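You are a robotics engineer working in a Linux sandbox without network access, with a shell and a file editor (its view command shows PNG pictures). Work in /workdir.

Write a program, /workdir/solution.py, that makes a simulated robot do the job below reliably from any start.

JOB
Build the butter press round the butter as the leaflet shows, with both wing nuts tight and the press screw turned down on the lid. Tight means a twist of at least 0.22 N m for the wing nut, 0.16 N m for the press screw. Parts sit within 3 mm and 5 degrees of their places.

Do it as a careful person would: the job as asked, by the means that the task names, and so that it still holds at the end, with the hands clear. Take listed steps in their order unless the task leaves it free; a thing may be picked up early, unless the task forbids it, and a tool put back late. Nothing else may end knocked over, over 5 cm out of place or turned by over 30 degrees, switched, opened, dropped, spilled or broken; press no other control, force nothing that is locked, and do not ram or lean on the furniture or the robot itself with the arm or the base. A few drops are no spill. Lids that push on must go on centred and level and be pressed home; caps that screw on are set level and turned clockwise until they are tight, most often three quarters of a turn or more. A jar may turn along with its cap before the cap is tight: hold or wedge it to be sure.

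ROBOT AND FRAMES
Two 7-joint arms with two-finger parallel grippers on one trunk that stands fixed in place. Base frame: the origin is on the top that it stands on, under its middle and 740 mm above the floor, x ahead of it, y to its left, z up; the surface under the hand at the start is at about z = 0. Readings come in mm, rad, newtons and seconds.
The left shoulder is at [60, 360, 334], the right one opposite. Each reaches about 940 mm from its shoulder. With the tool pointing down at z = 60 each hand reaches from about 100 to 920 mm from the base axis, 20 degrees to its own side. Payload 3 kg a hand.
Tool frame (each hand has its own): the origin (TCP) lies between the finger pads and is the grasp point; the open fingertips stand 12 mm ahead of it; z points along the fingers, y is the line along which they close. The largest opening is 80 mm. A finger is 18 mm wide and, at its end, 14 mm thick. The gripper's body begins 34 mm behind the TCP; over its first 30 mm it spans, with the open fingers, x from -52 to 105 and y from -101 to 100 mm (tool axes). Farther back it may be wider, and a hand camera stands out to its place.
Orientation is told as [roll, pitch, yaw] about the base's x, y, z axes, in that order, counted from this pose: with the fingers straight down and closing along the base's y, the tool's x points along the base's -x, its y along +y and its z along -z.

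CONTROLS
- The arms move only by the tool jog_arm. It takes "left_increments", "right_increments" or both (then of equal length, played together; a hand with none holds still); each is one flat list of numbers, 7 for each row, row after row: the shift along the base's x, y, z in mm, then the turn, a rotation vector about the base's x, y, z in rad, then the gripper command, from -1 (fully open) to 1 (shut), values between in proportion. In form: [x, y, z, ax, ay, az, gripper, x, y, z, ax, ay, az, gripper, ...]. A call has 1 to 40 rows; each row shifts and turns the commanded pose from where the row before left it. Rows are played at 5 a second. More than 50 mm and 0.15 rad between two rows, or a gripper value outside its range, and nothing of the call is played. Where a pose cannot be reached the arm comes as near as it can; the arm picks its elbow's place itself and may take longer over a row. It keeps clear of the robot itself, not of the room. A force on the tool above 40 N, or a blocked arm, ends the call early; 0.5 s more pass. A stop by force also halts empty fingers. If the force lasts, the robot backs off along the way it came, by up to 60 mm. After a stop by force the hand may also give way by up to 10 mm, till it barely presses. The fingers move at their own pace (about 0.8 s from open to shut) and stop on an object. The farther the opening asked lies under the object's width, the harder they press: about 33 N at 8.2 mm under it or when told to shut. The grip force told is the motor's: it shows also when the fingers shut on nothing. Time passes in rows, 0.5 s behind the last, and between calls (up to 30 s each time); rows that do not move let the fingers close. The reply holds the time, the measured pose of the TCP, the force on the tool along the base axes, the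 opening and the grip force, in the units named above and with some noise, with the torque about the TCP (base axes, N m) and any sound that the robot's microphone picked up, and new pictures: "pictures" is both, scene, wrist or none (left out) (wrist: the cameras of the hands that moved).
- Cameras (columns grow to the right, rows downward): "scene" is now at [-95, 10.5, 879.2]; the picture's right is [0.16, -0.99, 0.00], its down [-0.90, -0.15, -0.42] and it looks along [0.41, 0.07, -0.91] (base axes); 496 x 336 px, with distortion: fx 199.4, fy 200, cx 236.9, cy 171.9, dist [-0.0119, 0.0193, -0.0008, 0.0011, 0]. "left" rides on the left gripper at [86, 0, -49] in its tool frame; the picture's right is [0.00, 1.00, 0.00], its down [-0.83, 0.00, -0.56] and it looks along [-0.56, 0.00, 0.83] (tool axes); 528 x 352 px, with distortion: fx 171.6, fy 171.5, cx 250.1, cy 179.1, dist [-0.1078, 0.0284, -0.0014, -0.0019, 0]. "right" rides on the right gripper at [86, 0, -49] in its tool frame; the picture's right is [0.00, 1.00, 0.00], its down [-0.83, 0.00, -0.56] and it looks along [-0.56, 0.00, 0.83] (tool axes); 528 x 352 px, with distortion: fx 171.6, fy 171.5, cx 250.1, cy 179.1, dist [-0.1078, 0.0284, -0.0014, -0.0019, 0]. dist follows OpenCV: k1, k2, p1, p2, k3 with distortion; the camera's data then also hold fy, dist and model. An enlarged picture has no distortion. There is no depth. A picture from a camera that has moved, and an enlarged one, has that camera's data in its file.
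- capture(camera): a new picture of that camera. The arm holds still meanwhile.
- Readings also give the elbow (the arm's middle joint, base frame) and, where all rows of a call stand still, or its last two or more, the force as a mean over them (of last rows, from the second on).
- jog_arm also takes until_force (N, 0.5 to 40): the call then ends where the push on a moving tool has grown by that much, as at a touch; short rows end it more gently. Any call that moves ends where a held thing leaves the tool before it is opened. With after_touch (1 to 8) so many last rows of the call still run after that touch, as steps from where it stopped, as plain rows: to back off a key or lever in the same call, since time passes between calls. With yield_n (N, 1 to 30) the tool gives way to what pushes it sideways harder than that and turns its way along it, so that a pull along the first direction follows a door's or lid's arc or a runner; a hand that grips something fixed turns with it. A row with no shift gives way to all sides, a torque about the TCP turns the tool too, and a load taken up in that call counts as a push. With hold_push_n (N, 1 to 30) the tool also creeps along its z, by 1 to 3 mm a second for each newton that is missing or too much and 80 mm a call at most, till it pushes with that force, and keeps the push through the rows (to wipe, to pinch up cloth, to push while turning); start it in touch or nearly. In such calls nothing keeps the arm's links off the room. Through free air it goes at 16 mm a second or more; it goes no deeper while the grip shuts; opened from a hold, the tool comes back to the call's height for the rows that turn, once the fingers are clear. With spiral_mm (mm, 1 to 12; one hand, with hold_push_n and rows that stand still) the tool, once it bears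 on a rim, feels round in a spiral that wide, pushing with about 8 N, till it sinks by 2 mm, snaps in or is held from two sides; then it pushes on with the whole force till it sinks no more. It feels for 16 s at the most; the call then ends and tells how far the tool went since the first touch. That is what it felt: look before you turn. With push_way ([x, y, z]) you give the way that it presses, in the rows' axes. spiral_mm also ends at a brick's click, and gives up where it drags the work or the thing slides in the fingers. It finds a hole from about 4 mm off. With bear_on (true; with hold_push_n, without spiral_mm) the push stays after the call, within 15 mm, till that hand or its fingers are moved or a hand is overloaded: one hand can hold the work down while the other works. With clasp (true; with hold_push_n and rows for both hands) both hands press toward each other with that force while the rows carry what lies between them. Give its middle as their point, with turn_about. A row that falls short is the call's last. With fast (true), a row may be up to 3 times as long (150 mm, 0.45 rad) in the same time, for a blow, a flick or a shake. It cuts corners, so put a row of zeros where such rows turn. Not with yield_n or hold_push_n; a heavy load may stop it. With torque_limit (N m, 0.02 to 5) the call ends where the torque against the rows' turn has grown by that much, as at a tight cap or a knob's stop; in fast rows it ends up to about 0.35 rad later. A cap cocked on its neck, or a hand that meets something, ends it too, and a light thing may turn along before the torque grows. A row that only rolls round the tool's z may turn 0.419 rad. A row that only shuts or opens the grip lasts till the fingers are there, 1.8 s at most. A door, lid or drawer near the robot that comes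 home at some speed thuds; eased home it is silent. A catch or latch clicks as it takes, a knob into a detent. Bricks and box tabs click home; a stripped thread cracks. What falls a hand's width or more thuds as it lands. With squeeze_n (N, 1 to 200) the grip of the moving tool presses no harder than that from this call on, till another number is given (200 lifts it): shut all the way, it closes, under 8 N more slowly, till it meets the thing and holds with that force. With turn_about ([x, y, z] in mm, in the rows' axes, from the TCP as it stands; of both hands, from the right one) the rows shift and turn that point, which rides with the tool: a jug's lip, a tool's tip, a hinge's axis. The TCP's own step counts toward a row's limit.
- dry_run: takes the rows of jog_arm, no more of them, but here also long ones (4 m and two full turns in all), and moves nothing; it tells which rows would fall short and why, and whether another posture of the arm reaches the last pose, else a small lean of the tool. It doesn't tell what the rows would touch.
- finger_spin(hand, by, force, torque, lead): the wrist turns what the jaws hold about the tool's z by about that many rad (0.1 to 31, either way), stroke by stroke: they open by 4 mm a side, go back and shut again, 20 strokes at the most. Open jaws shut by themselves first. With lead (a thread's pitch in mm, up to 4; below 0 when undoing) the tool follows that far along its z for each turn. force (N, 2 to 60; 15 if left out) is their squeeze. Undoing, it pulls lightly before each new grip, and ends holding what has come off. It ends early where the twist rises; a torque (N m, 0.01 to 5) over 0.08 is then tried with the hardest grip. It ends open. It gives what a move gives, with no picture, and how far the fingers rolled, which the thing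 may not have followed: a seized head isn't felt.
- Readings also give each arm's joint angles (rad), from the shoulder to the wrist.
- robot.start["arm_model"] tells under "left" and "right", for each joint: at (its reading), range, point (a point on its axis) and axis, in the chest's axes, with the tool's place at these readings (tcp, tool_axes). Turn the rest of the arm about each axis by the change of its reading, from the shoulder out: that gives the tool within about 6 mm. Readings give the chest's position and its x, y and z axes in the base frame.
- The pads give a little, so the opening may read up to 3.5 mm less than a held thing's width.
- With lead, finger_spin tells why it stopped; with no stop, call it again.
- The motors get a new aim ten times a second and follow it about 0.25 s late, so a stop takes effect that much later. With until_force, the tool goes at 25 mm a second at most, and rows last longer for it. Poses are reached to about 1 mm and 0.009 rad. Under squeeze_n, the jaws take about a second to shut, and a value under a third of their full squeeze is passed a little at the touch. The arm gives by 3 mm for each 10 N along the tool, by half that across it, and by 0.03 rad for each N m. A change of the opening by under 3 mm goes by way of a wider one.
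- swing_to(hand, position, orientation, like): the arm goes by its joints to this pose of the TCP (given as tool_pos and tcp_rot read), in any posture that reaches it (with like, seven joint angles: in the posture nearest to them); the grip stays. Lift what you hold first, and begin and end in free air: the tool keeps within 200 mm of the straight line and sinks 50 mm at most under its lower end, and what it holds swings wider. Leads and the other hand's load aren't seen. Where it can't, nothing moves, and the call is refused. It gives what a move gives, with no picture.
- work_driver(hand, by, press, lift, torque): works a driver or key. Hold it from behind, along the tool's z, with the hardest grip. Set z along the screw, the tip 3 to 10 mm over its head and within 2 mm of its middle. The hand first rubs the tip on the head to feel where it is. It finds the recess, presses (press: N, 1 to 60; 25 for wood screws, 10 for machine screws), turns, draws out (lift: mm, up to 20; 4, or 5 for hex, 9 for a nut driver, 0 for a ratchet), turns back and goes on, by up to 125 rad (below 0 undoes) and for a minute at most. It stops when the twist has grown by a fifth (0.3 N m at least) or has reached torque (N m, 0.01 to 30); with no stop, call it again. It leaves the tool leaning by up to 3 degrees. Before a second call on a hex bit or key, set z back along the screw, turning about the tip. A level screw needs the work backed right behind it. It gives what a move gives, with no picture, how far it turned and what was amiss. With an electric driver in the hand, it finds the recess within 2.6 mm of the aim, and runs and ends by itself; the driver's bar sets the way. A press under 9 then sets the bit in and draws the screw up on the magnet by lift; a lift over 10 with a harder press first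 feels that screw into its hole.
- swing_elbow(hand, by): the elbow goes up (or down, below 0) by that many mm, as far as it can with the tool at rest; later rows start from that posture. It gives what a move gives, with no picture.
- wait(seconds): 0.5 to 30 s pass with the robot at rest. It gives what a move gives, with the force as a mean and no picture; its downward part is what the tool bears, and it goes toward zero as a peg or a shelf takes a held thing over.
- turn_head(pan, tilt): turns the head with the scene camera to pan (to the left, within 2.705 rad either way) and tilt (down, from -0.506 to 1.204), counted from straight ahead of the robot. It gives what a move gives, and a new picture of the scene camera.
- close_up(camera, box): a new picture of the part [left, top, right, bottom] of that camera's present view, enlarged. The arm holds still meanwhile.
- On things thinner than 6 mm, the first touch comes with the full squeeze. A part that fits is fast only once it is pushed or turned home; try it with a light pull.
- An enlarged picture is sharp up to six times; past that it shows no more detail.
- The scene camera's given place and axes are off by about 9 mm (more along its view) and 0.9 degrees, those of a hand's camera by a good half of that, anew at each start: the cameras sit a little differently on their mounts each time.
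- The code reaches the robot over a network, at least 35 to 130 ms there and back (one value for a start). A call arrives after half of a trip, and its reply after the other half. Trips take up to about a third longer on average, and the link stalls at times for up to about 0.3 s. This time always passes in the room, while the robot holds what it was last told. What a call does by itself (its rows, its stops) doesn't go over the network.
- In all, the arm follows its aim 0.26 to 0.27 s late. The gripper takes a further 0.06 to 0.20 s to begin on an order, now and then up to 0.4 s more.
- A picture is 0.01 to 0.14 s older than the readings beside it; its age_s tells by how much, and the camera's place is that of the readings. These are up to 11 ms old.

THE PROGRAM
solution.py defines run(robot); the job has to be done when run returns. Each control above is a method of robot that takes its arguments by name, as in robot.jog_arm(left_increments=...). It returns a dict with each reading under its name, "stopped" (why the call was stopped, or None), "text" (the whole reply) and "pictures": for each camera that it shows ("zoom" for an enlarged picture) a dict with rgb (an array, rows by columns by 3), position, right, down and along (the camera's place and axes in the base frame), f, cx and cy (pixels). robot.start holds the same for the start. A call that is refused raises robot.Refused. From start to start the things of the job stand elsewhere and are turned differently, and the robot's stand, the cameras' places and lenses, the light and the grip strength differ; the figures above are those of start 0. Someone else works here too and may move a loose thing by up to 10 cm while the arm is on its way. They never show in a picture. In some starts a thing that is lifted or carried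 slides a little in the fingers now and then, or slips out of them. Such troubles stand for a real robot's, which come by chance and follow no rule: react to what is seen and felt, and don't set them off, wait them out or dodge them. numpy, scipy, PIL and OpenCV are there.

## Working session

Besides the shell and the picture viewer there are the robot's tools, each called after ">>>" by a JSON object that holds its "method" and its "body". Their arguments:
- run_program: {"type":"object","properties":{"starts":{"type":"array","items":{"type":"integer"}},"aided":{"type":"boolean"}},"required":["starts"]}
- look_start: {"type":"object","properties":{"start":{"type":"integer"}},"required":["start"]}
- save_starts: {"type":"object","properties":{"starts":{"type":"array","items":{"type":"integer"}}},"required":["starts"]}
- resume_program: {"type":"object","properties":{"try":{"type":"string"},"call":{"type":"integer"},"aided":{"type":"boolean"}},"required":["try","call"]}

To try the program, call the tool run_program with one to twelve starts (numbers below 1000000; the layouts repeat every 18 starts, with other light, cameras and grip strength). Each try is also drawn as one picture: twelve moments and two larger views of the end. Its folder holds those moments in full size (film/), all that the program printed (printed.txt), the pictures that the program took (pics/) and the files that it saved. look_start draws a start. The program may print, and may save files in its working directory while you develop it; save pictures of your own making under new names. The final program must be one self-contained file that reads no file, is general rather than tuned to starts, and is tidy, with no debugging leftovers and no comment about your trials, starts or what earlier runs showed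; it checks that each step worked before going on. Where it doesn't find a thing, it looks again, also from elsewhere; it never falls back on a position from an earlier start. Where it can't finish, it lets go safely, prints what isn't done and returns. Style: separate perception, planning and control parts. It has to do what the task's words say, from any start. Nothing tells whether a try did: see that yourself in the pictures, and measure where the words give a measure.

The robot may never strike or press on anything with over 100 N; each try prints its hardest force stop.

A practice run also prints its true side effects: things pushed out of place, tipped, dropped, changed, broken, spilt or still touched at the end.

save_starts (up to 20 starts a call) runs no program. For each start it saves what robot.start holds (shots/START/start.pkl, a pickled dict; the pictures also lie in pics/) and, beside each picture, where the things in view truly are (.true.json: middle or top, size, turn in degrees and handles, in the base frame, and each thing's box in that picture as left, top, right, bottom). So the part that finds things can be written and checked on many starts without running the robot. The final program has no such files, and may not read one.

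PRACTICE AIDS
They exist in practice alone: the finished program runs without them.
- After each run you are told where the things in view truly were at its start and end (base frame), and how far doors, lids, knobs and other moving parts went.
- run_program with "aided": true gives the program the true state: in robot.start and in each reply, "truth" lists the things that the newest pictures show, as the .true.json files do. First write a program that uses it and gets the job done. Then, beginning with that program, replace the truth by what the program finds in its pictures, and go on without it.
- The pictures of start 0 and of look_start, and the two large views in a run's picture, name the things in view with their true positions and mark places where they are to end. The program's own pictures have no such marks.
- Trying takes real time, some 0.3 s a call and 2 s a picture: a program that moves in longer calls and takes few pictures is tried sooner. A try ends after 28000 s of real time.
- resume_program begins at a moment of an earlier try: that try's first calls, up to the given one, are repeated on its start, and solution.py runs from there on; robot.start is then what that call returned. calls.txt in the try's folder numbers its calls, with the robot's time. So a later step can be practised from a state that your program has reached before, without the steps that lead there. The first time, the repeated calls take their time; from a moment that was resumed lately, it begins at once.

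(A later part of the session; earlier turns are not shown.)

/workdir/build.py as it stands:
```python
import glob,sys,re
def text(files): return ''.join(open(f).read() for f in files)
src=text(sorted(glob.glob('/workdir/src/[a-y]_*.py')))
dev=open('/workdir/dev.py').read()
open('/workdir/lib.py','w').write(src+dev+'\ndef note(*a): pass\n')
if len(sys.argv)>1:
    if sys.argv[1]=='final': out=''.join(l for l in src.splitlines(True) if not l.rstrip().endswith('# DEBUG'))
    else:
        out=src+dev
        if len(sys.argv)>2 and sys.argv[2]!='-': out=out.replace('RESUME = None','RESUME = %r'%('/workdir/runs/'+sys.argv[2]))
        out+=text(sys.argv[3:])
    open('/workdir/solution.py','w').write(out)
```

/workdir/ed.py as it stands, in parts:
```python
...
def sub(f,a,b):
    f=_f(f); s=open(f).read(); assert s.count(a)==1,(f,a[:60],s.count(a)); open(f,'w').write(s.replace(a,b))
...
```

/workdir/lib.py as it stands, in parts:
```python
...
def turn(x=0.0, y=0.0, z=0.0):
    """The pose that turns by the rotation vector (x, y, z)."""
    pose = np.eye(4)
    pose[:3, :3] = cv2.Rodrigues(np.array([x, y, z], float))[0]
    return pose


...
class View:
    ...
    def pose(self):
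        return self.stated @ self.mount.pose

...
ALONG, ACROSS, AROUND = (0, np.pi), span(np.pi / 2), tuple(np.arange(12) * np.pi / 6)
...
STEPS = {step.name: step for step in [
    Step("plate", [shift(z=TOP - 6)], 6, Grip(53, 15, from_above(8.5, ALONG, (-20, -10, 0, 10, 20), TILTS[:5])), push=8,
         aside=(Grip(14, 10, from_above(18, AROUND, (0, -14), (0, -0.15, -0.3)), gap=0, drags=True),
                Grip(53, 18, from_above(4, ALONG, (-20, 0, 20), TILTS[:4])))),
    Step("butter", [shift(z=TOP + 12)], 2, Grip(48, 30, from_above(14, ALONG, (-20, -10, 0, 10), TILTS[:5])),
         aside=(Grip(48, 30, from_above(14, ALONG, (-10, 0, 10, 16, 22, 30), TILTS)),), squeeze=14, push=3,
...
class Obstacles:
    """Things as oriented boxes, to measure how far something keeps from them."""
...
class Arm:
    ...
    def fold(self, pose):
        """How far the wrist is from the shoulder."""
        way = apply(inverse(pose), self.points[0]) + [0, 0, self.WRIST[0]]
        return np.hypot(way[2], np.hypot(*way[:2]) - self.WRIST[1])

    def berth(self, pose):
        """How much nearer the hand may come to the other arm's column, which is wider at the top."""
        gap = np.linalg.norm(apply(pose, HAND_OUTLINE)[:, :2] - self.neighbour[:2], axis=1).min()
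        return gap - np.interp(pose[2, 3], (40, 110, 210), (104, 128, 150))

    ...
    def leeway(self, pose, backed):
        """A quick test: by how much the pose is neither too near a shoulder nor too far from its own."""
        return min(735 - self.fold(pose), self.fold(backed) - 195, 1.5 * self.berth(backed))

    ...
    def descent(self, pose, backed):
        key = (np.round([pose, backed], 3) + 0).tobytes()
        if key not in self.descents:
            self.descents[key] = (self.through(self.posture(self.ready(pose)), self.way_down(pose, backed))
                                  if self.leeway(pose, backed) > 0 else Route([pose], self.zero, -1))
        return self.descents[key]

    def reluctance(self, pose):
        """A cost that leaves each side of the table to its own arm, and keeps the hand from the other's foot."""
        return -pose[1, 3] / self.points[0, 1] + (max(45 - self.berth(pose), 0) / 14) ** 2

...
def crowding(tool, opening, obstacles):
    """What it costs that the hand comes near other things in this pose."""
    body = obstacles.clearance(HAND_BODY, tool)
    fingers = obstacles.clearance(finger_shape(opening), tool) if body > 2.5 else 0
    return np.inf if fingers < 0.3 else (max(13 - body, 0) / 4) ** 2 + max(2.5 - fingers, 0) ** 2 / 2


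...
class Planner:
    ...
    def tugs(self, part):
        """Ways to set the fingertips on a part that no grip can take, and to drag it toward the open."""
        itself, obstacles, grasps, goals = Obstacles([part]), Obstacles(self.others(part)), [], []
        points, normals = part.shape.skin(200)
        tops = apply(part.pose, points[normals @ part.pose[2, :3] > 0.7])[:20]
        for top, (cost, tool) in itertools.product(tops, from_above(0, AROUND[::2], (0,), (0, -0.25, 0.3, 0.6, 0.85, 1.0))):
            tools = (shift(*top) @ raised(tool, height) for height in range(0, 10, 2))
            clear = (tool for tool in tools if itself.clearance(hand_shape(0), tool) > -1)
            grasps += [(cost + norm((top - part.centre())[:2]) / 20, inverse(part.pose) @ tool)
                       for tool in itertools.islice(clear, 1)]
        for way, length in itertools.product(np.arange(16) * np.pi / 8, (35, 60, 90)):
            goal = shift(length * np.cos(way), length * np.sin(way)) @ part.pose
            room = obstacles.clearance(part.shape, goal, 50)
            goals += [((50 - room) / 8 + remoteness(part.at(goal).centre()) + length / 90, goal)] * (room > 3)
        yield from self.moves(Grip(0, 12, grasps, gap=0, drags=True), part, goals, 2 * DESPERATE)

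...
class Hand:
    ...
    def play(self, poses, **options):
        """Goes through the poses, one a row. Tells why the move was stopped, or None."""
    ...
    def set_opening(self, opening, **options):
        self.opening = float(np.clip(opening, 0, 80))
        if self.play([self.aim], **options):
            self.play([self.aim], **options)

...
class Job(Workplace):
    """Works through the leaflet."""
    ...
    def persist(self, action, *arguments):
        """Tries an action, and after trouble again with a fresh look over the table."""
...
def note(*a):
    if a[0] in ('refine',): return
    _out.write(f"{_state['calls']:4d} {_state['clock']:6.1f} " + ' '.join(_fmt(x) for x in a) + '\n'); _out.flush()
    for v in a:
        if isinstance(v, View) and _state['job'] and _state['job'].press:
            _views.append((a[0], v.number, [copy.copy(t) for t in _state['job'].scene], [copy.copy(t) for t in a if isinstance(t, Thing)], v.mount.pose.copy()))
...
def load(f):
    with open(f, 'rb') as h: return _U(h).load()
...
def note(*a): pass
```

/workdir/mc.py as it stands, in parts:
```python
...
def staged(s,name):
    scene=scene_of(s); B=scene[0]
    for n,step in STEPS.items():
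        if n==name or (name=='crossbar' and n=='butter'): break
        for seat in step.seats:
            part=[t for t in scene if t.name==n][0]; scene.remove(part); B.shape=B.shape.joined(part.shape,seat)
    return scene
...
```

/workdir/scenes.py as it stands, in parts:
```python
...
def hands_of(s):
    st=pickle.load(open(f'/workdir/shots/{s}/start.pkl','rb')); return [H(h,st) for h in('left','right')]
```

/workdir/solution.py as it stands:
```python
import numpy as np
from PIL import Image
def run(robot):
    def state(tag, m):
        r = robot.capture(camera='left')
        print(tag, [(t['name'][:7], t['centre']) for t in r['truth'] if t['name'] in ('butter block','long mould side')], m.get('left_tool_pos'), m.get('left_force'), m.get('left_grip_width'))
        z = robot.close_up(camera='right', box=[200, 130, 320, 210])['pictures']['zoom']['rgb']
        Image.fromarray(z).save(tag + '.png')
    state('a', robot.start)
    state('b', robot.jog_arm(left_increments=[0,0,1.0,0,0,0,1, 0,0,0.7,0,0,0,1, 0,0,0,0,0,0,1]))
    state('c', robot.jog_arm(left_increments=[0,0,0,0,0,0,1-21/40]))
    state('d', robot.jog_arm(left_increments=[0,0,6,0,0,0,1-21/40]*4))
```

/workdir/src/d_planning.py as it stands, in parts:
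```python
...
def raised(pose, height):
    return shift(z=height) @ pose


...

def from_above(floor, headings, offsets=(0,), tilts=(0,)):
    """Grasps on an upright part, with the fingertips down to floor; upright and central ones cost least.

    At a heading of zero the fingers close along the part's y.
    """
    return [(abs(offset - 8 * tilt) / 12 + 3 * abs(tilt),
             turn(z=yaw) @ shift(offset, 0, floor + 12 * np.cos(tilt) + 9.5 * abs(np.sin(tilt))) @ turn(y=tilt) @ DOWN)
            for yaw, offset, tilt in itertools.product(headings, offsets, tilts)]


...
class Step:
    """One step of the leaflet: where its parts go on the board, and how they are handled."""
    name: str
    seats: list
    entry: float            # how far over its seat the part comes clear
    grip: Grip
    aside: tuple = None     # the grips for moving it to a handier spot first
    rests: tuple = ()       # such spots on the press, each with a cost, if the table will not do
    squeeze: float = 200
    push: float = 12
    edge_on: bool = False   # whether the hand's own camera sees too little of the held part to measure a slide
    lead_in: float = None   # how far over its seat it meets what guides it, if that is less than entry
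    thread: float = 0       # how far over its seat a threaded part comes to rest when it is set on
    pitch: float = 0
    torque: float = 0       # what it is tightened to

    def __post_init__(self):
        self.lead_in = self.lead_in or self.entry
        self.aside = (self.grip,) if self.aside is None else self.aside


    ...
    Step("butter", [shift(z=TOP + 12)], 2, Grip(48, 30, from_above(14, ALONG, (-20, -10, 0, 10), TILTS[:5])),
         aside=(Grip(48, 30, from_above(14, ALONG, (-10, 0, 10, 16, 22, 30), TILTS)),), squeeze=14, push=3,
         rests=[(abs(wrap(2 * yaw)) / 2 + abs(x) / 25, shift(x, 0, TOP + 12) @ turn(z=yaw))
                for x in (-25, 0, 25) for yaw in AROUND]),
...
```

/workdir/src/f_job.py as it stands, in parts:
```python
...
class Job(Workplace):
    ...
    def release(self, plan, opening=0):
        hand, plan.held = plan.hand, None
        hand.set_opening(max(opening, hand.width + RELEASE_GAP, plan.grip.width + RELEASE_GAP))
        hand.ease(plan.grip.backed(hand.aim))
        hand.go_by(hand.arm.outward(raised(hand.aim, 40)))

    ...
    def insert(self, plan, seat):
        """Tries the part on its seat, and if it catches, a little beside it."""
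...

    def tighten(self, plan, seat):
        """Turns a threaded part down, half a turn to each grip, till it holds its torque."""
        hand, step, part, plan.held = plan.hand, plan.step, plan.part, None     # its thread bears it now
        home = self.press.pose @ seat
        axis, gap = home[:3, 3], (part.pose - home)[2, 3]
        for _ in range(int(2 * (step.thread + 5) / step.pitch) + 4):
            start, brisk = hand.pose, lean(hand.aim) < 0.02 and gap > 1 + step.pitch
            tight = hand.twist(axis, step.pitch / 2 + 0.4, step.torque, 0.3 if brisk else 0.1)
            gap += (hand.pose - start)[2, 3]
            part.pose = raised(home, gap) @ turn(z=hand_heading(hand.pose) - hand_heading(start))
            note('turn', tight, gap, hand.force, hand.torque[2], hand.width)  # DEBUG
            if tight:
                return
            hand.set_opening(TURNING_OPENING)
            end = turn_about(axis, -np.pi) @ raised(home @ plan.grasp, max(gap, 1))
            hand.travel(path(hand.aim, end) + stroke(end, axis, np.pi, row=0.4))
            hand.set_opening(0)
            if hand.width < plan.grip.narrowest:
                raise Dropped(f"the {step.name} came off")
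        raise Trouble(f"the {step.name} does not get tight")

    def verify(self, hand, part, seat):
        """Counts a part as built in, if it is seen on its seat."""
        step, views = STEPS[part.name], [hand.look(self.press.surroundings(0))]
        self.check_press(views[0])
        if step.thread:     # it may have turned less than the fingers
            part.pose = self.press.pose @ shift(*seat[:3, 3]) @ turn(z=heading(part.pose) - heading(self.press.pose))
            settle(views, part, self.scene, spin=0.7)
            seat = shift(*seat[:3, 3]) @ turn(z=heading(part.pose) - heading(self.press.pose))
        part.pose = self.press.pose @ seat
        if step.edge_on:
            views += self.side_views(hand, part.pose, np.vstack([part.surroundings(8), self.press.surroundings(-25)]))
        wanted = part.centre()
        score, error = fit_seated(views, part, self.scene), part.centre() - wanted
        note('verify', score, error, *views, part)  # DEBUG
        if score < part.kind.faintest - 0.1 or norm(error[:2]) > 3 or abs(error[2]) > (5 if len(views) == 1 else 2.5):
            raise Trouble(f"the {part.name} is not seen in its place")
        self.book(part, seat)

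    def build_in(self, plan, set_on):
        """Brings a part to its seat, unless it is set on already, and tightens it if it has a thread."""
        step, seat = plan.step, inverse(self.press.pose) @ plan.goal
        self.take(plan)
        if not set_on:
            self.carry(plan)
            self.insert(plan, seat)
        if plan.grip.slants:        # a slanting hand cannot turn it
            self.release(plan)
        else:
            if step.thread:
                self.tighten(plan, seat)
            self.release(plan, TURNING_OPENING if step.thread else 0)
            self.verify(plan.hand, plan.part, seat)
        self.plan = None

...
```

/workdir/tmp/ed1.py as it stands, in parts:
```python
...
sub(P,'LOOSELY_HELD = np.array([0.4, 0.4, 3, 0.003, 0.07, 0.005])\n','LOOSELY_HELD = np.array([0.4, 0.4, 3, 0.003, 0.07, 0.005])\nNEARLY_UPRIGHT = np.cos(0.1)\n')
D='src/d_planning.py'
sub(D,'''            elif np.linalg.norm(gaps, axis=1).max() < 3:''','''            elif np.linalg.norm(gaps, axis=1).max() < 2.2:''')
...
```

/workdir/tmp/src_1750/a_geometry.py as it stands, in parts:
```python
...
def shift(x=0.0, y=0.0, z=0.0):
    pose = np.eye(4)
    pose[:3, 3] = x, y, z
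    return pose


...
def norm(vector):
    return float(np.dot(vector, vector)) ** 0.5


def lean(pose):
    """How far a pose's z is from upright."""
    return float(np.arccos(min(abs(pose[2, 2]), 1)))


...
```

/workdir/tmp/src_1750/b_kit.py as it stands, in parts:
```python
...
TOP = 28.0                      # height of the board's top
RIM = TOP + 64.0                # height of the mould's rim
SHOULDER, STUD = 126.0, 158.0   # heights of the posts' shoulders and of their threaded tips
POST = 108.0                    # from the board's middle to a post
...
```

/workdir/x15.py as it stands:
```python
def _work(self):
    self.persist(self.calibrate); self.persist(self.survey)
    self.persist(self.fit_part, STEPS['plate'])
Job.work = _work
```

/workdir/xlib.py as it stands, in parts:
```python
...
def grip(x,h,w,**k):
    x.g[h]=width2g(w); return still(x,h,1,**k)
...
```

```bash
cd /workdir && cat > tmp/e.py <<'E'
from ed import *
sub('src/b_kit.py', '''RIM = TOP + 64.0                # height of the mould's rim
''', '''BUTTER_TOP = TOP + 52.0         # height of the butter's top, on its plate
RIM = TOP + 64.0                # height of the mould's rim
''')
sub('src/d_planning.py', '''def from_above(floor, headings, offsets=(0,), tilts=(0,)):''', '''def tip_depth(tilt):
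    """How far the fingertips of a tilted hand reach below its TCP."""
    return 12 * np.cos(tilt) + 9.5 * abs(np.sin(tilt))


def from_above(floor, headings, offsets=(0,), tilts=(0,)):''')
sub('src/d_planning.py', "shift(offset, 0, floor + 12 * np.cos(tilt) + 9.5 * abs(np.sin(tilt))) @", "shift(offset, 0, floor + tip_depth(tilt)) @")
sub('src/d_planning.py', '''    push: float = 12
''', '''    push: float = 12
    tolerance: float = 3    # how far beside its seat it may be seen; less for a part that nothing guides
''')
sub('src/d_planning.py', "TILTS)),), squeeze=14, push=3,\n", "TILTS)),), squeeze=14, push=3, tolerance=2,\n")
sub('src/f_job.py', '''        if score < part.kind.faintest - 0.1 or norm(error[:2]) > 3 or abs(error[2]) > (5 if len(views) == 1 else 2.5):
''', '''        beside, above = norm(error[:2]) > step.tolerance, abs(error[2]) > (5 if len(views) == 1 else 2.5)
        if score < part.kind.faintest - 0.1 or beside or above:
''')
sub('src/f_job.py', '''        hand, plan.held = plan.hand, None
        hand.set_opening(max(opening''', '''        hand, plan.held = plan.hand, None
        hand.set_opening(max(opening''')
sub('src/f_job.py', '''    def tighten(self, plan, seat):''', '''    def spare_butter(self, hand):
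        """Raises fingertips that have come down to the butter's top, as they would drag it along when they open."""
        lift = BUTTER_TOP + 2.2 + tip_depth(lean(hand.pose)) - hand.pose[2, 3]
        if lift > 0 and not self.open_seats["butter"]:
            note('  spare', lift)  # DEBUG
            hand.play([raised(hand.aim, lift)] * 2)

    def tighten(self, plan, seat):''')
sub('src/f_job.py', '''            self.insert(plan, seat)
        if plan.grip.slants:''', '''            self.insert(plan, seat)
            self.spare_butter(plan.hand)
        if plan.grip.slants:''')
E
cat ed.py; PYTHONPATH=. python tmp/e.py; awk 'length>120 && !/# DEBUG/{print FILENAME": "FNR": "length}' src/*; grep -n "def lean" -A4 src/a_geometry.py
```

```text
def _f(f): return f if '/' in f else '/workdir/src/'+f+('' if f.endswith('.py') else '.py')
def sub(f,a,b):
    f=_f(f); s=open(f).read(); assert s.count(a)==1,(f,a[:60],s.count(a)); open(f,'w').write(s.replace(a,b))
def between(f,a,b,new):
    f=_f(f); s=open(f).read(); assert s.count(a)==1,(f,a[:60],s.count(a)); i=s.index(a); j=len(s) if b is None else s.index(b,i+1)
    open(f,'w').write(s[:i]+new+s[j:])
src/d_planning.py: 682: 124
100:def lean(pose):
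101-    """How far a pose's z is from upright."""
102-    return float(np.arccos(min(abs(pose[2, 2]), 1)))
103-
104-
```

```bash
cd /workdir && cat > tmp/e.py <<'E'
from ed import *
sub('d_planning', '''        for top, (cost, tool) in itertools.product(tops, from_above(0, AROUND[::2], (0,), (0, -0.25, 0.3, 0.6, 0.85, 1.0))):
''', '''        postures = from_above(0, AROUND[::2], (0,), (0, -0.25, 0.3, 0.6, 0.85, 1.0))
        for top, (cost, tool) in itertools.product(tops, postures):
''')
E
PYTHONPATH=. python tmp/e.py; sed -n 36,75p runs/045_start306/calls.txt | awk '{printf "%s:%s ", $1, $4}'; echo; cat runs/045_start306/printed.txt | head -20; python build.py dev - x15.py
```

```text
36:close_up 37:swing_to 38:swing_to 39:swing_to 40:swing_to 41:swing_to 42:dry_run 43:jog_arm 44:close_up 45:jog_arm 46:jog_arm 47:jog_arm 48:jog_arm 49:jog_arm 50:swing_to 51:jog_arm 52:close_up 53:swing_to 54:jog_arm 55:close_up 56:swing_to 57:swing_to 58:swing_to 59:swing_to 60:jog_arm 61:close_up 62:swing_to 63:jog_arm 64:close_up 65:swing_to 66:jog_arm 67:close_up 68:swing_to 69:jog_arm 70:close_up 71:swing_to 72:swing_to 73:swing_to 74:swing_to 75:dry_run 
Trouble: the plate is not where it was.
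Trouble: no hand can bring the plate to its place.
Trouble: no hand can bring the plate to its place.
Trouble: no hand can bring the plate to its place.
Trouble: no hand can bring the plate to its place.
Trouble: no hand can bring the plate to its place.
Not finished: no hand can bring the plate to its place. Not fitted: plate, butter, side, side, end, end, clamp, clamp, lid, crossbar, nut, nut, screw.
```

```bash
cd /workdir && cat > x15.py <<'E'
def _work(self):
    self.persist(self.calibrate); self.persist(self.survey)
    self.persist(self.fit_part, STEPS['plate'])
Job.work = _work
_run = run
def run(robot):
    print(sorted(robot.start)[:30], list(robot.start.get('pictures') or []))
    if len(robot.start.get('pictures') or []) < 3 or 'arm_model' not in robot.start:
        first = pickle.load(open('/workdir/shots/306/start.pkl', 'rb'))
        pics = {s: robot.capture(camera=s)['pictures'][s] for s in ('left', 'right')}
        robot.start = {**first, **robot.wait(seconds=0.5), 'pictures': pics}
    _run(robot)
E
python build.py dev - x15.py; ls shots | tr '\n' ' '
```

```text
0 1 10 11 12 13 14 15 16 17 2 2000 2001 2002 2003 2004 2005 2006 2007 2008 2009 2010 2011 2012 2013 2014 2015 2016 2017 2018 2019 3 4 5 6 7 8 9 
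```

>>> {"method": "save_starts", "body": {"starts": [306]}}

```text
shots/306: start.pkl, pics/000_scene.true.json, pics/000_right.true.json, pics/000_left.true.json
```

>>> {"method": "resume_program", "body": {"try": "045_start306", "call": 50, "aided": true}}

```text
start 306: the program ran to its end; ended at 348 s after 135 calls; force stops 0; side effects: none; picture: runs/050_start306/film.png
truly, at the start (base frame, mm): press board middle [291.0, 64.0, 79.0], turned -100.0 degrees; pattern plate middle [258.0, 298.0, 9.0], turned -82.0 degrees; butter block middle [237.0, 472.0, 24.0], turned -117.0 degrees; long mould side middle [409.0, 325.0, 45.0], turned -100.0 degrees; short mould end middle [471.0, -159.0, 40.0], turned -86.0 degrees; brass clamp middle [357.0, -133.0, 18.0], turned -82.0 degrees; long mould side middle [460.0, 316.0, 45.0], turned -100.0 degrees; short mould end middle [475.0, -218.0, 40.0], turned -86.0 degrees; brass clamp middle [169.0, -180.0, 18.0], turned -121.0 degrees; pressing lid middle [366.0, -233.0, 17.0], turned -74.0 degrees; crossbar middle [463.0, 74.0, 11.0], turned -81.0 degrees; wing nut middle [272.0, -255.0, 11.0], turned -57.0 degrees; wing nut middle [167.0, -255.0, 11.0], turned -70.0 degrees; press screw middle [479.0, -276.0, 44.0], turned -86.0 degrees; holding block middle [475.0, -218.0, 12.0], turned -86.0 degrees; grooved block middle [435.0, 320.0, 9.0], turned -100.0 degrees
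truly, at the end (base frame, mm): press board middle [291.0, 64.0, 79.0], turned -100.0 degrees; pattern plate middle [169.0, 344.0, 9.0], turned -78.0 degrees; butter block middle [237.0, 472.0, 24.0], turned -117.0 degrees; long mould side middle [409.0, 325.0, 45.0], turned -100.0 degrees; short mould end middle [471.0, -159.0, 40.0], turned -86.0 degrees; brass clamp middle [357.0, -133.0, 18.0], turned -82.0 degrees; long mould side middle [460.0, 316.0, 45.0], turned -100.0 degrees; short mould end middle [475.0, -218.0, 40.0], turned -86.0 degrees; brass clamp middle [169.0, -180.0, 18.0], turned -121.0 degrees; pressing lid middle [366.0, -233.0, 17.0], turned -74.0 degrees; crossbar middle [463.0, 74.0, 11.0], turned -81.0 degrees; wing nut middle [272.0, -255.0, 11.0], turned -57.0 degrees; wing nut middle [167.0, -255.0, 11.0], turned -70.0 degrees; press screw middle [479.0, -276.0, 44.0], turned -86.0 degrees
['arm_model', 'chest axes', 'chest position', 'clock', 'head pan, tilt', 'left_elbow', 'left_force', 'left_ft_torque', 'left_grip_width', 'left_gripper_force', 'left_joint angles', 'left_tcp_rot', 'left_tool_pos', 'pictures', 'right_elbow', 'right_force', 'right_ft_torque', 'right_grip_width', 'right_gripper_force', 'right_joint angles', 'right_tcp_rot', 'right_tool_pos', 'stopped', 'text', 'truth'] []
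Trouble: no hand can bring the plate to its place.
Trouble: no hand can bring the plate to its place.
Trouble: no hand can bring the plate to its place.
Trouble: no hand can bring the plate to its place.
Trouble: no hand can bring the plate to its place.
FAILED Trouble('no hand can bring the plate to its place')
```

```bash
cd /workdir && ./lg 050_start306 0 200 200 | head -50; ls runs/050_start306 runs/050_start306/film | head -40
```

```text
  23  159.3 calibrated [0.84 0.88 0.86 0.76 0.70 0.72] [[3.9 3.7 -4.8](-7 -1 7) [-2 -3.9 -0.57](-3 -10 -9)] <board [290.5 64.4 -0] 80.4 err [-0.46 0.36 -0] 0.4 t0>
  38  187.9 dry left hand would fall short: row 18, 19 (row 18: the arm would meet the robot's body; short by 4.0 mm and 0.0 rad; another posture of the arm reaches the last pose)
  38  187.9   no plate left 8.6 [-32.3 4.7 33.2] 0.85 0.10
  40  189.0 dry left hand would fall short: row 14, 15, 16, 17, 18, 19, 20 (row 14: the arm would meet the robot's body; short by 24.0 mm and 0.0 rad; another posture of the arm reaches the last pose)
  40  189.0   no plate left 12.6 [-34.6 23.2 33.3] 1 0.15
  42  190.7 dry left hand would fall short: row 18, 19 (row 18: the arm would meet the robot's body; short by 35.0 mm and 0.0 rad; another posture of the arm reaches the last pose)
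  42  190.7   no plate left 14.6 [-34.6 23.2 33.8] 0.85 0.03
  42  190.7 TROUBLE no hand can bring the plate to its place [[380.1 304.8 329.6]]
  60  226.5 dry left hand would fall short: row 18, 19 (row 18: the arm would meet the robot's body; short by 5.0 mm and 0.0 rad; another posture of the arm reaches the last pose)
  60  226.5   no plate left 8.5 [-32.3 4.7 33.2] 0.85 0.10
  62  227.6 dry left hand would fall short: row 14, 15, 16, 17, 18, 19, 20 (row 14: the arm would meet the robot's body; short by 24.0 mm and 0.0 rad; another posture of the arm reaches the last pose)
  62  227.6   no plate left 12.6 [-34.6 23.2 33.3] 1 0.15
  64  229.3 dry left hand would fall short: row 18, 19 (row 18: the arm would meet the robot's body; short by 35.0 mm and 0.0 rad; another posture of the arm reaches the last pose)
  64  229.3   no plate left 14.6 [-34.6 23.2 33.8] 0.85 0.03
  64  229.3 TROUBLE no hand can bring the plate to its place [[380.3 304.4 329.8]]
  82  262.4 dry left hand would fall short: row 18, 19 (row 18: the arm would meet the robot's body; short by 5.0 mm and 0.0 rad; another posture of the arm reaches the last pose)
  82  262.4   no plate left 8.6 [-32.3 4.7 33.2] 0.85 0.10
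  84  263.5 dry left hand would fall short: row 14, 15, 16, 17, 18, 19, 20 (row 14: the arm would meet the robot's body; short by 24.0 mm and 0.0 rad; another posture of the arm reaches the last pose)
  84  263.5   no plate left 12.6 [-34.6 23.2 33.3] 1 0.15
  86  265.2 dry left hand would fall short: row 18, 19 (row 18: the arm would meet the robot's body; short by 35.0 mm and 0.0 rad; another posture of the arm reaches the last pose)
  86  265.2   no plate left 14.7 [-34.6 23.2 33.8] 0.85 0.03
  86  265.2 TROUBLE no hand can bring the plate to its place [[379.9 304.9 330.0]]
 104  300.4 dry left hand would fall short: row 18, 19 (row 18: the arm would meet the robot's body; short by 7.0 mm and 0.0 rad; another posture of the arm reaches the last pose)
 104  300.4   no plate left 8.5 [-32.3 4.7 33.2] 0.85 0.10
 106  301.4 dry left hand would fall short: row 14, 15, 16, 17, 18, 19, 20 (row 14: the arm would meet the robot's body; short by 24.0 mm and 0.0 rad; another posture of the arm reaches the last pose)
 106  301.4   no plate left 12.5 [-34.6 23.2 33.3] 1 0.15
 108  303.5 dry left hand would fall short: row 18, 19 (row 18: the arm would meet the robot's body; short by 35.0 mm and 0.0 rad; another posture of the arm reaches the last pose)
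 108  303.5   no plate left 15.2 [-34.6 23.2 33.8] 0.85 0.03
 108  303.5 TROUBLE no hand can bring the plate to its place [[380.0 305.2 330.2]]
 126  338.4 dry left hand would fall short: row 18, 19 (row 18: the arm would meet the robot's body; short by 8.0 mm and 0.0 rad; another posture of the arm reaches the last pose)
 126  338.4   no plate left 8.5 [-32.3 4.7 33.2] 0.85 0.10
 128  339.5 dry left hand would fall short: row 14, 15, 16, 17, 18, 19, 20 (row 14: the arm would meet the robot's body; short by 25.0 mm and 0.0 rad; another posture of the arm reaches the last pose)
 128  339.5   no plate left 12.4 [-34.6 23.2 33.3] 1 0.15
 130  342.1 dry left hand would fall short: row 18, 19 (row 18: the arm would meet the robot's body; short by 35.0 mm and 0.0 rad; another posture of the arm reaches the last pose)
 130  342.1   no plate left 15.1 [-34.6 23.2 33.8] 0.85 0.03
 130  342.1 TROUBLE no hand can bring the plate to its place [[380.7 304.6 329.9]]
<run_path>.Trouble: no hand can bring the plate to its place

 132  348.0 END 241.2 33.6
runs/050_start306:
calls.txt
film
film.png
log.txt
pics
printed.txt
solution.py
views.pkl

runs/050_start306/film:
00_0s.png
01_16s.png
02_39s.png
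03_59s.png
04_85s.png
05_106s.png
06_142s.png
07_168s.png
08_200s.png
09_239s.png
10_300s.png
11_348s.png
```

```bash
cd /workdir && sed -n 266,338p src/d_planning.py; cat mc.py
```

```text
        return Route(route.poses + poses, joints, room)

    def posture(self, pose):
        """A route that consists of this pose alone, reached with the elbow straight up."""
        way = pose[:3, 3] - self.points[0]
        joints = np.array([self.axes[0, 2] * np.arctan2(way[1], way[0]), 0, 0, 1.9, 0, 1.2, 0])
        spin = np.sign(self.axes[6, 2]) * (hand_heading(pose) - hand_heading(self.forward(joints)[0]))
        joints[6] = self.limits[6].mean() + wrap(spin - self.limits[6].mean())
        route = self.follow(Route([], joints), path(self.forward(joints)[0], pose, row=(70, 0.3), eased=False))
        return Route([pose], route.joints, route.room)

    def fold(self, pose):
        """How far the wrist is from the shoulder."""
        way = apply(inverse(pose), self.points[0]) + [0, 0, self.WRIST[0]]
        return np.hypot(way[2], np.hypot(*way[:2]) - self.WRIST[1])

    def berth(self, pose):
        """How much nearer the hand may come to the other arm's column, which is wider at the top."""
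        gap = np.linalg.norm(apply(pose, HAND_OUTLINE)[:, :2] - self.neighbour[:2], axis=1).min()
        return gap - np.interp(pose[2, 3], (40, 110, 210), (104, 128, 150))

    def outward(self, pose, least=FOLDED):
        """The pose moved, if need be, till the arm need not fold too much and keeps clear of the other."""
        for _ in range(8):
            lack, source = max((least - self.fold(pose), self.points[0]), (-self.berth(pose), self.neighbour),
                               key=lambda pair: pair[0])
            if lack < 0.3:
                break
            pose = shift(*lack * unit((pose[:3, 3] - source) * [1, 1, 0])) @ pose
        return pose

    def leg(self, start, end, extra_turns=0):
        """A path that bends round the shoulder where the straight one would come too near it."""
        least, poses = min(self.FOLDED, self.fold(start), self.fold(end)), [start]
        for pose in path(start, end, extra_turns):
            bent = self.outward(pose, least)
            too_far = norm(bent[:3, 3] - poses[-1][:3, 3]) > ROW[0] + 5
            poses += path(poses[-1], bent, eased=False) if too_far else [bent]
        return poses[1:]

    def through(self, route, waypoints):
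        """The route carried on through waypoints, turning whichever way round the wrist can."""
        for end in waypoints:
            start = route.poses[-1]
            if route.room < 0 or np.abs(start - end).max() < 1e-4:
                continue
            options = [self.follow(route, self.leg(start, end))]
            wrist = options[0].joints[6] - self.limits[6].mean()
            if abs(wrist) > np.ptp(self.limits[6]) / 2 - 3 * self.ROOM:
                options.append(self.follow(route, self.leg(start, end, -np.sign(wrist * self.axes[6, 2]))))
            route = max(options, key=lambda option: option.room)
        return route

    def over(self, pose, height):
        return self.outward(raised(pose, height - pose[2, 3]))

    def ready(self, pose):
        """High above a pose, but well in front of the trunk and the shoulders."""
        return self.over(shift(max(380 - pose[0, 3], 0)) @ pose, READY_HEIGHT)

    def round_shoulder(self, start, end):
        """The stops that divide a wide swing round the shoulder into short ones."""
        shoulder = self.points[0] * [1, 1, 0]
        first, last = (np.arctan2(pose[1, 3] - shoulder[1], pose[0, 3] - shoulder[0]) for pose in (start, end))
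        ways = np.linspace(first, last, int(abs(last - first) / 1.3) + 2)[1:-1]
        return [shift(*shoulder) @ turn(z=way) @ shift(480, 0, 420) @ DOWN for way in ways]

    def way_down(self, pose, backed):
        """Waypoints from the ready pose: above all things, where the hand looks, and from backed to the pose."""
        look = self.over(backed, max(pose[2, 3] + LOOK_HEIGHT, backed[2, 3]))
        return [self.over(backed, max(look[2, 3], 210)), look, backed, pose]

    def leeway(self, pose, backed):
from scenes import *
import sys
np.set_printoptions(precision=0,suppress=True,linewidth=200)
def staged(s,name):
    scene=scene_of(s); B=scene[0]
    for n,step in STEPS.items():
        if n==name or (name=='crossbar' and n=='butter'): break
        for seat in step.seats:
            part=[t for t in scene if t.name==n][0]; scene.remove(part); B.shape=B.shape.joined(part.shape,seat)
    return scene
FOOT=Thing('foot',Shape().solid((-100,132),(270,450),(0,60)).solid((-100,132),(-450,-270),(0,60)))
def cases(name,count,seed):
    rng=np.random.default_rng(seed)
    while count:
        s=int(rng.integers(18)); scene=staged(s,name); parts=[t for t in scene if t.name==name]; part=parts[rng.integers(len(parts))]
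        for _ in range(20):
            a,d=rng.uniform(0,6.283),rng.uniform(50,100); p=shift(d*np.cos(a),d*np.sin(a))@part.pose@turn(z=rng.normal(0,.1+.3*(name=='nut')))
            if Obstacles([t for t in scene if t is not part]+[FOOT]).clearance(part.shape,p)>3 and apply(p,part.shape.corners())[:,0].min()>20: break
        else: continue
        part.pose=p; count-=1
        yield s,scene,part
def attempt(s,scene,part):
    hands=hands_of(s); step=STEPS[part.name]; t0=time.time(); P=Planner(step,list(step.seats),hands,scene)
    for k,S in enumerate(P.searches([part],True)):
        p=next(iter(S),None)
        if p: return k,p,time.time()-t0
    return -1,None,time.time()-t0
if __name__=='__main__':
    name,count,seed=sys.argv[1],int(sys.argv[2]),int(sys.argv[3]); tally={}
    for s,scene,part in cases(name,count,seed):
        k,p,dt=attempt(s,scene,part); tally[k]=tally.get(k,0)+1
        if k not in (0,1): print(name,s,part.pose[:2,3],round(np.degrees(heading(part.pose))),k,p and (p.hand.side,round(p.cost),round(lean(p.pick),2)),round(dt),flush=True)
    print(name,tally)
```

View /workdir/runs/050_start306/film/11_348s.png

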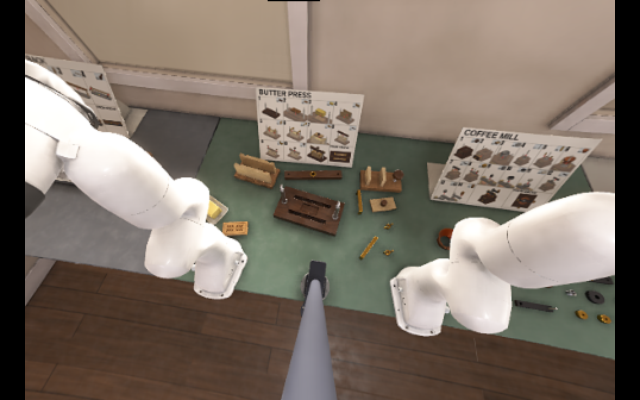

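```bash
cd /workdir && python build.py && cat > m6.py <<'E'
from mc import *
scene=staged(0,'plate'); part=[t for t in scene if t.name=='plate'][0]; part.pose=shift(169,344)@turn(z=np.radians(-78))
hands=hands_of(0); R=hands[1]; ob=Obstacles([t for t in scene if t is not part])
for tilt in (0.3,0.6,0.85,1.0,1.15):
  for yaw in np.arange(12)*np.pi/6:
    tool=shift(178,315,18)@from_above(0,(yaw,),(0,),(tilt,))[0][1]; back=raised(tool,12); a=R.arm
    if a.leeway(tool,back)>-30: print(tilt,round(np.degrees(yaw)),'far',round(735-a.fold(tool)),'berth',round(a.berth(back)),'crowd',round(crowding(tool,0,ob),1),'room',round(a.descent(tool,back).room,2),'rel',round(a.reluctance(tool),1))
E
./py m6.py
```

```text
0.6 30 far 42 berth -15 crowd 0.3 room -1 rel 18.4
0.6 300 far 194 berth -17 crowd 0.0 room -1 rel 19.3
0.85 0 far 75 berth -8 crowd 3.6 room -1 rel 14.5
0.85 30 far 2 berth 1 crowd 0.0 room -1 rel 10.2
0.85 300 far 203 berth -2 crowd inf room -1 rel 11.4
0.85 330 far 152 berth -11 crowd inf room -1 rel 15.7
1.0 0 far 61 berth 7 crowd 3.6 room -1 rel 7.6
1.0 30 far -22 berth 10 crowd inf room -1 rel 6.8
1.0 300 far 205 berth 10 crowd inf room 0.02 rel 6.7
1.0 330 far 147 berth 6 crowd inf room 0.36 rel 7.9
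1.15 0 far 46 berth 24 crowd inf room -1 rel 2.9
1.15 270 far 204 berth -15 crowd 0.0 room -1 rel 18.6
1.15 300 far 205 berth 23 crowd inf room 0.04 rel 3.0
1.15 330 far 141 berth 24 crowd inf room 0.37 rel 2.9
```

```bash
cd /workdir && python build.py dev
```

```text
(no output)
```

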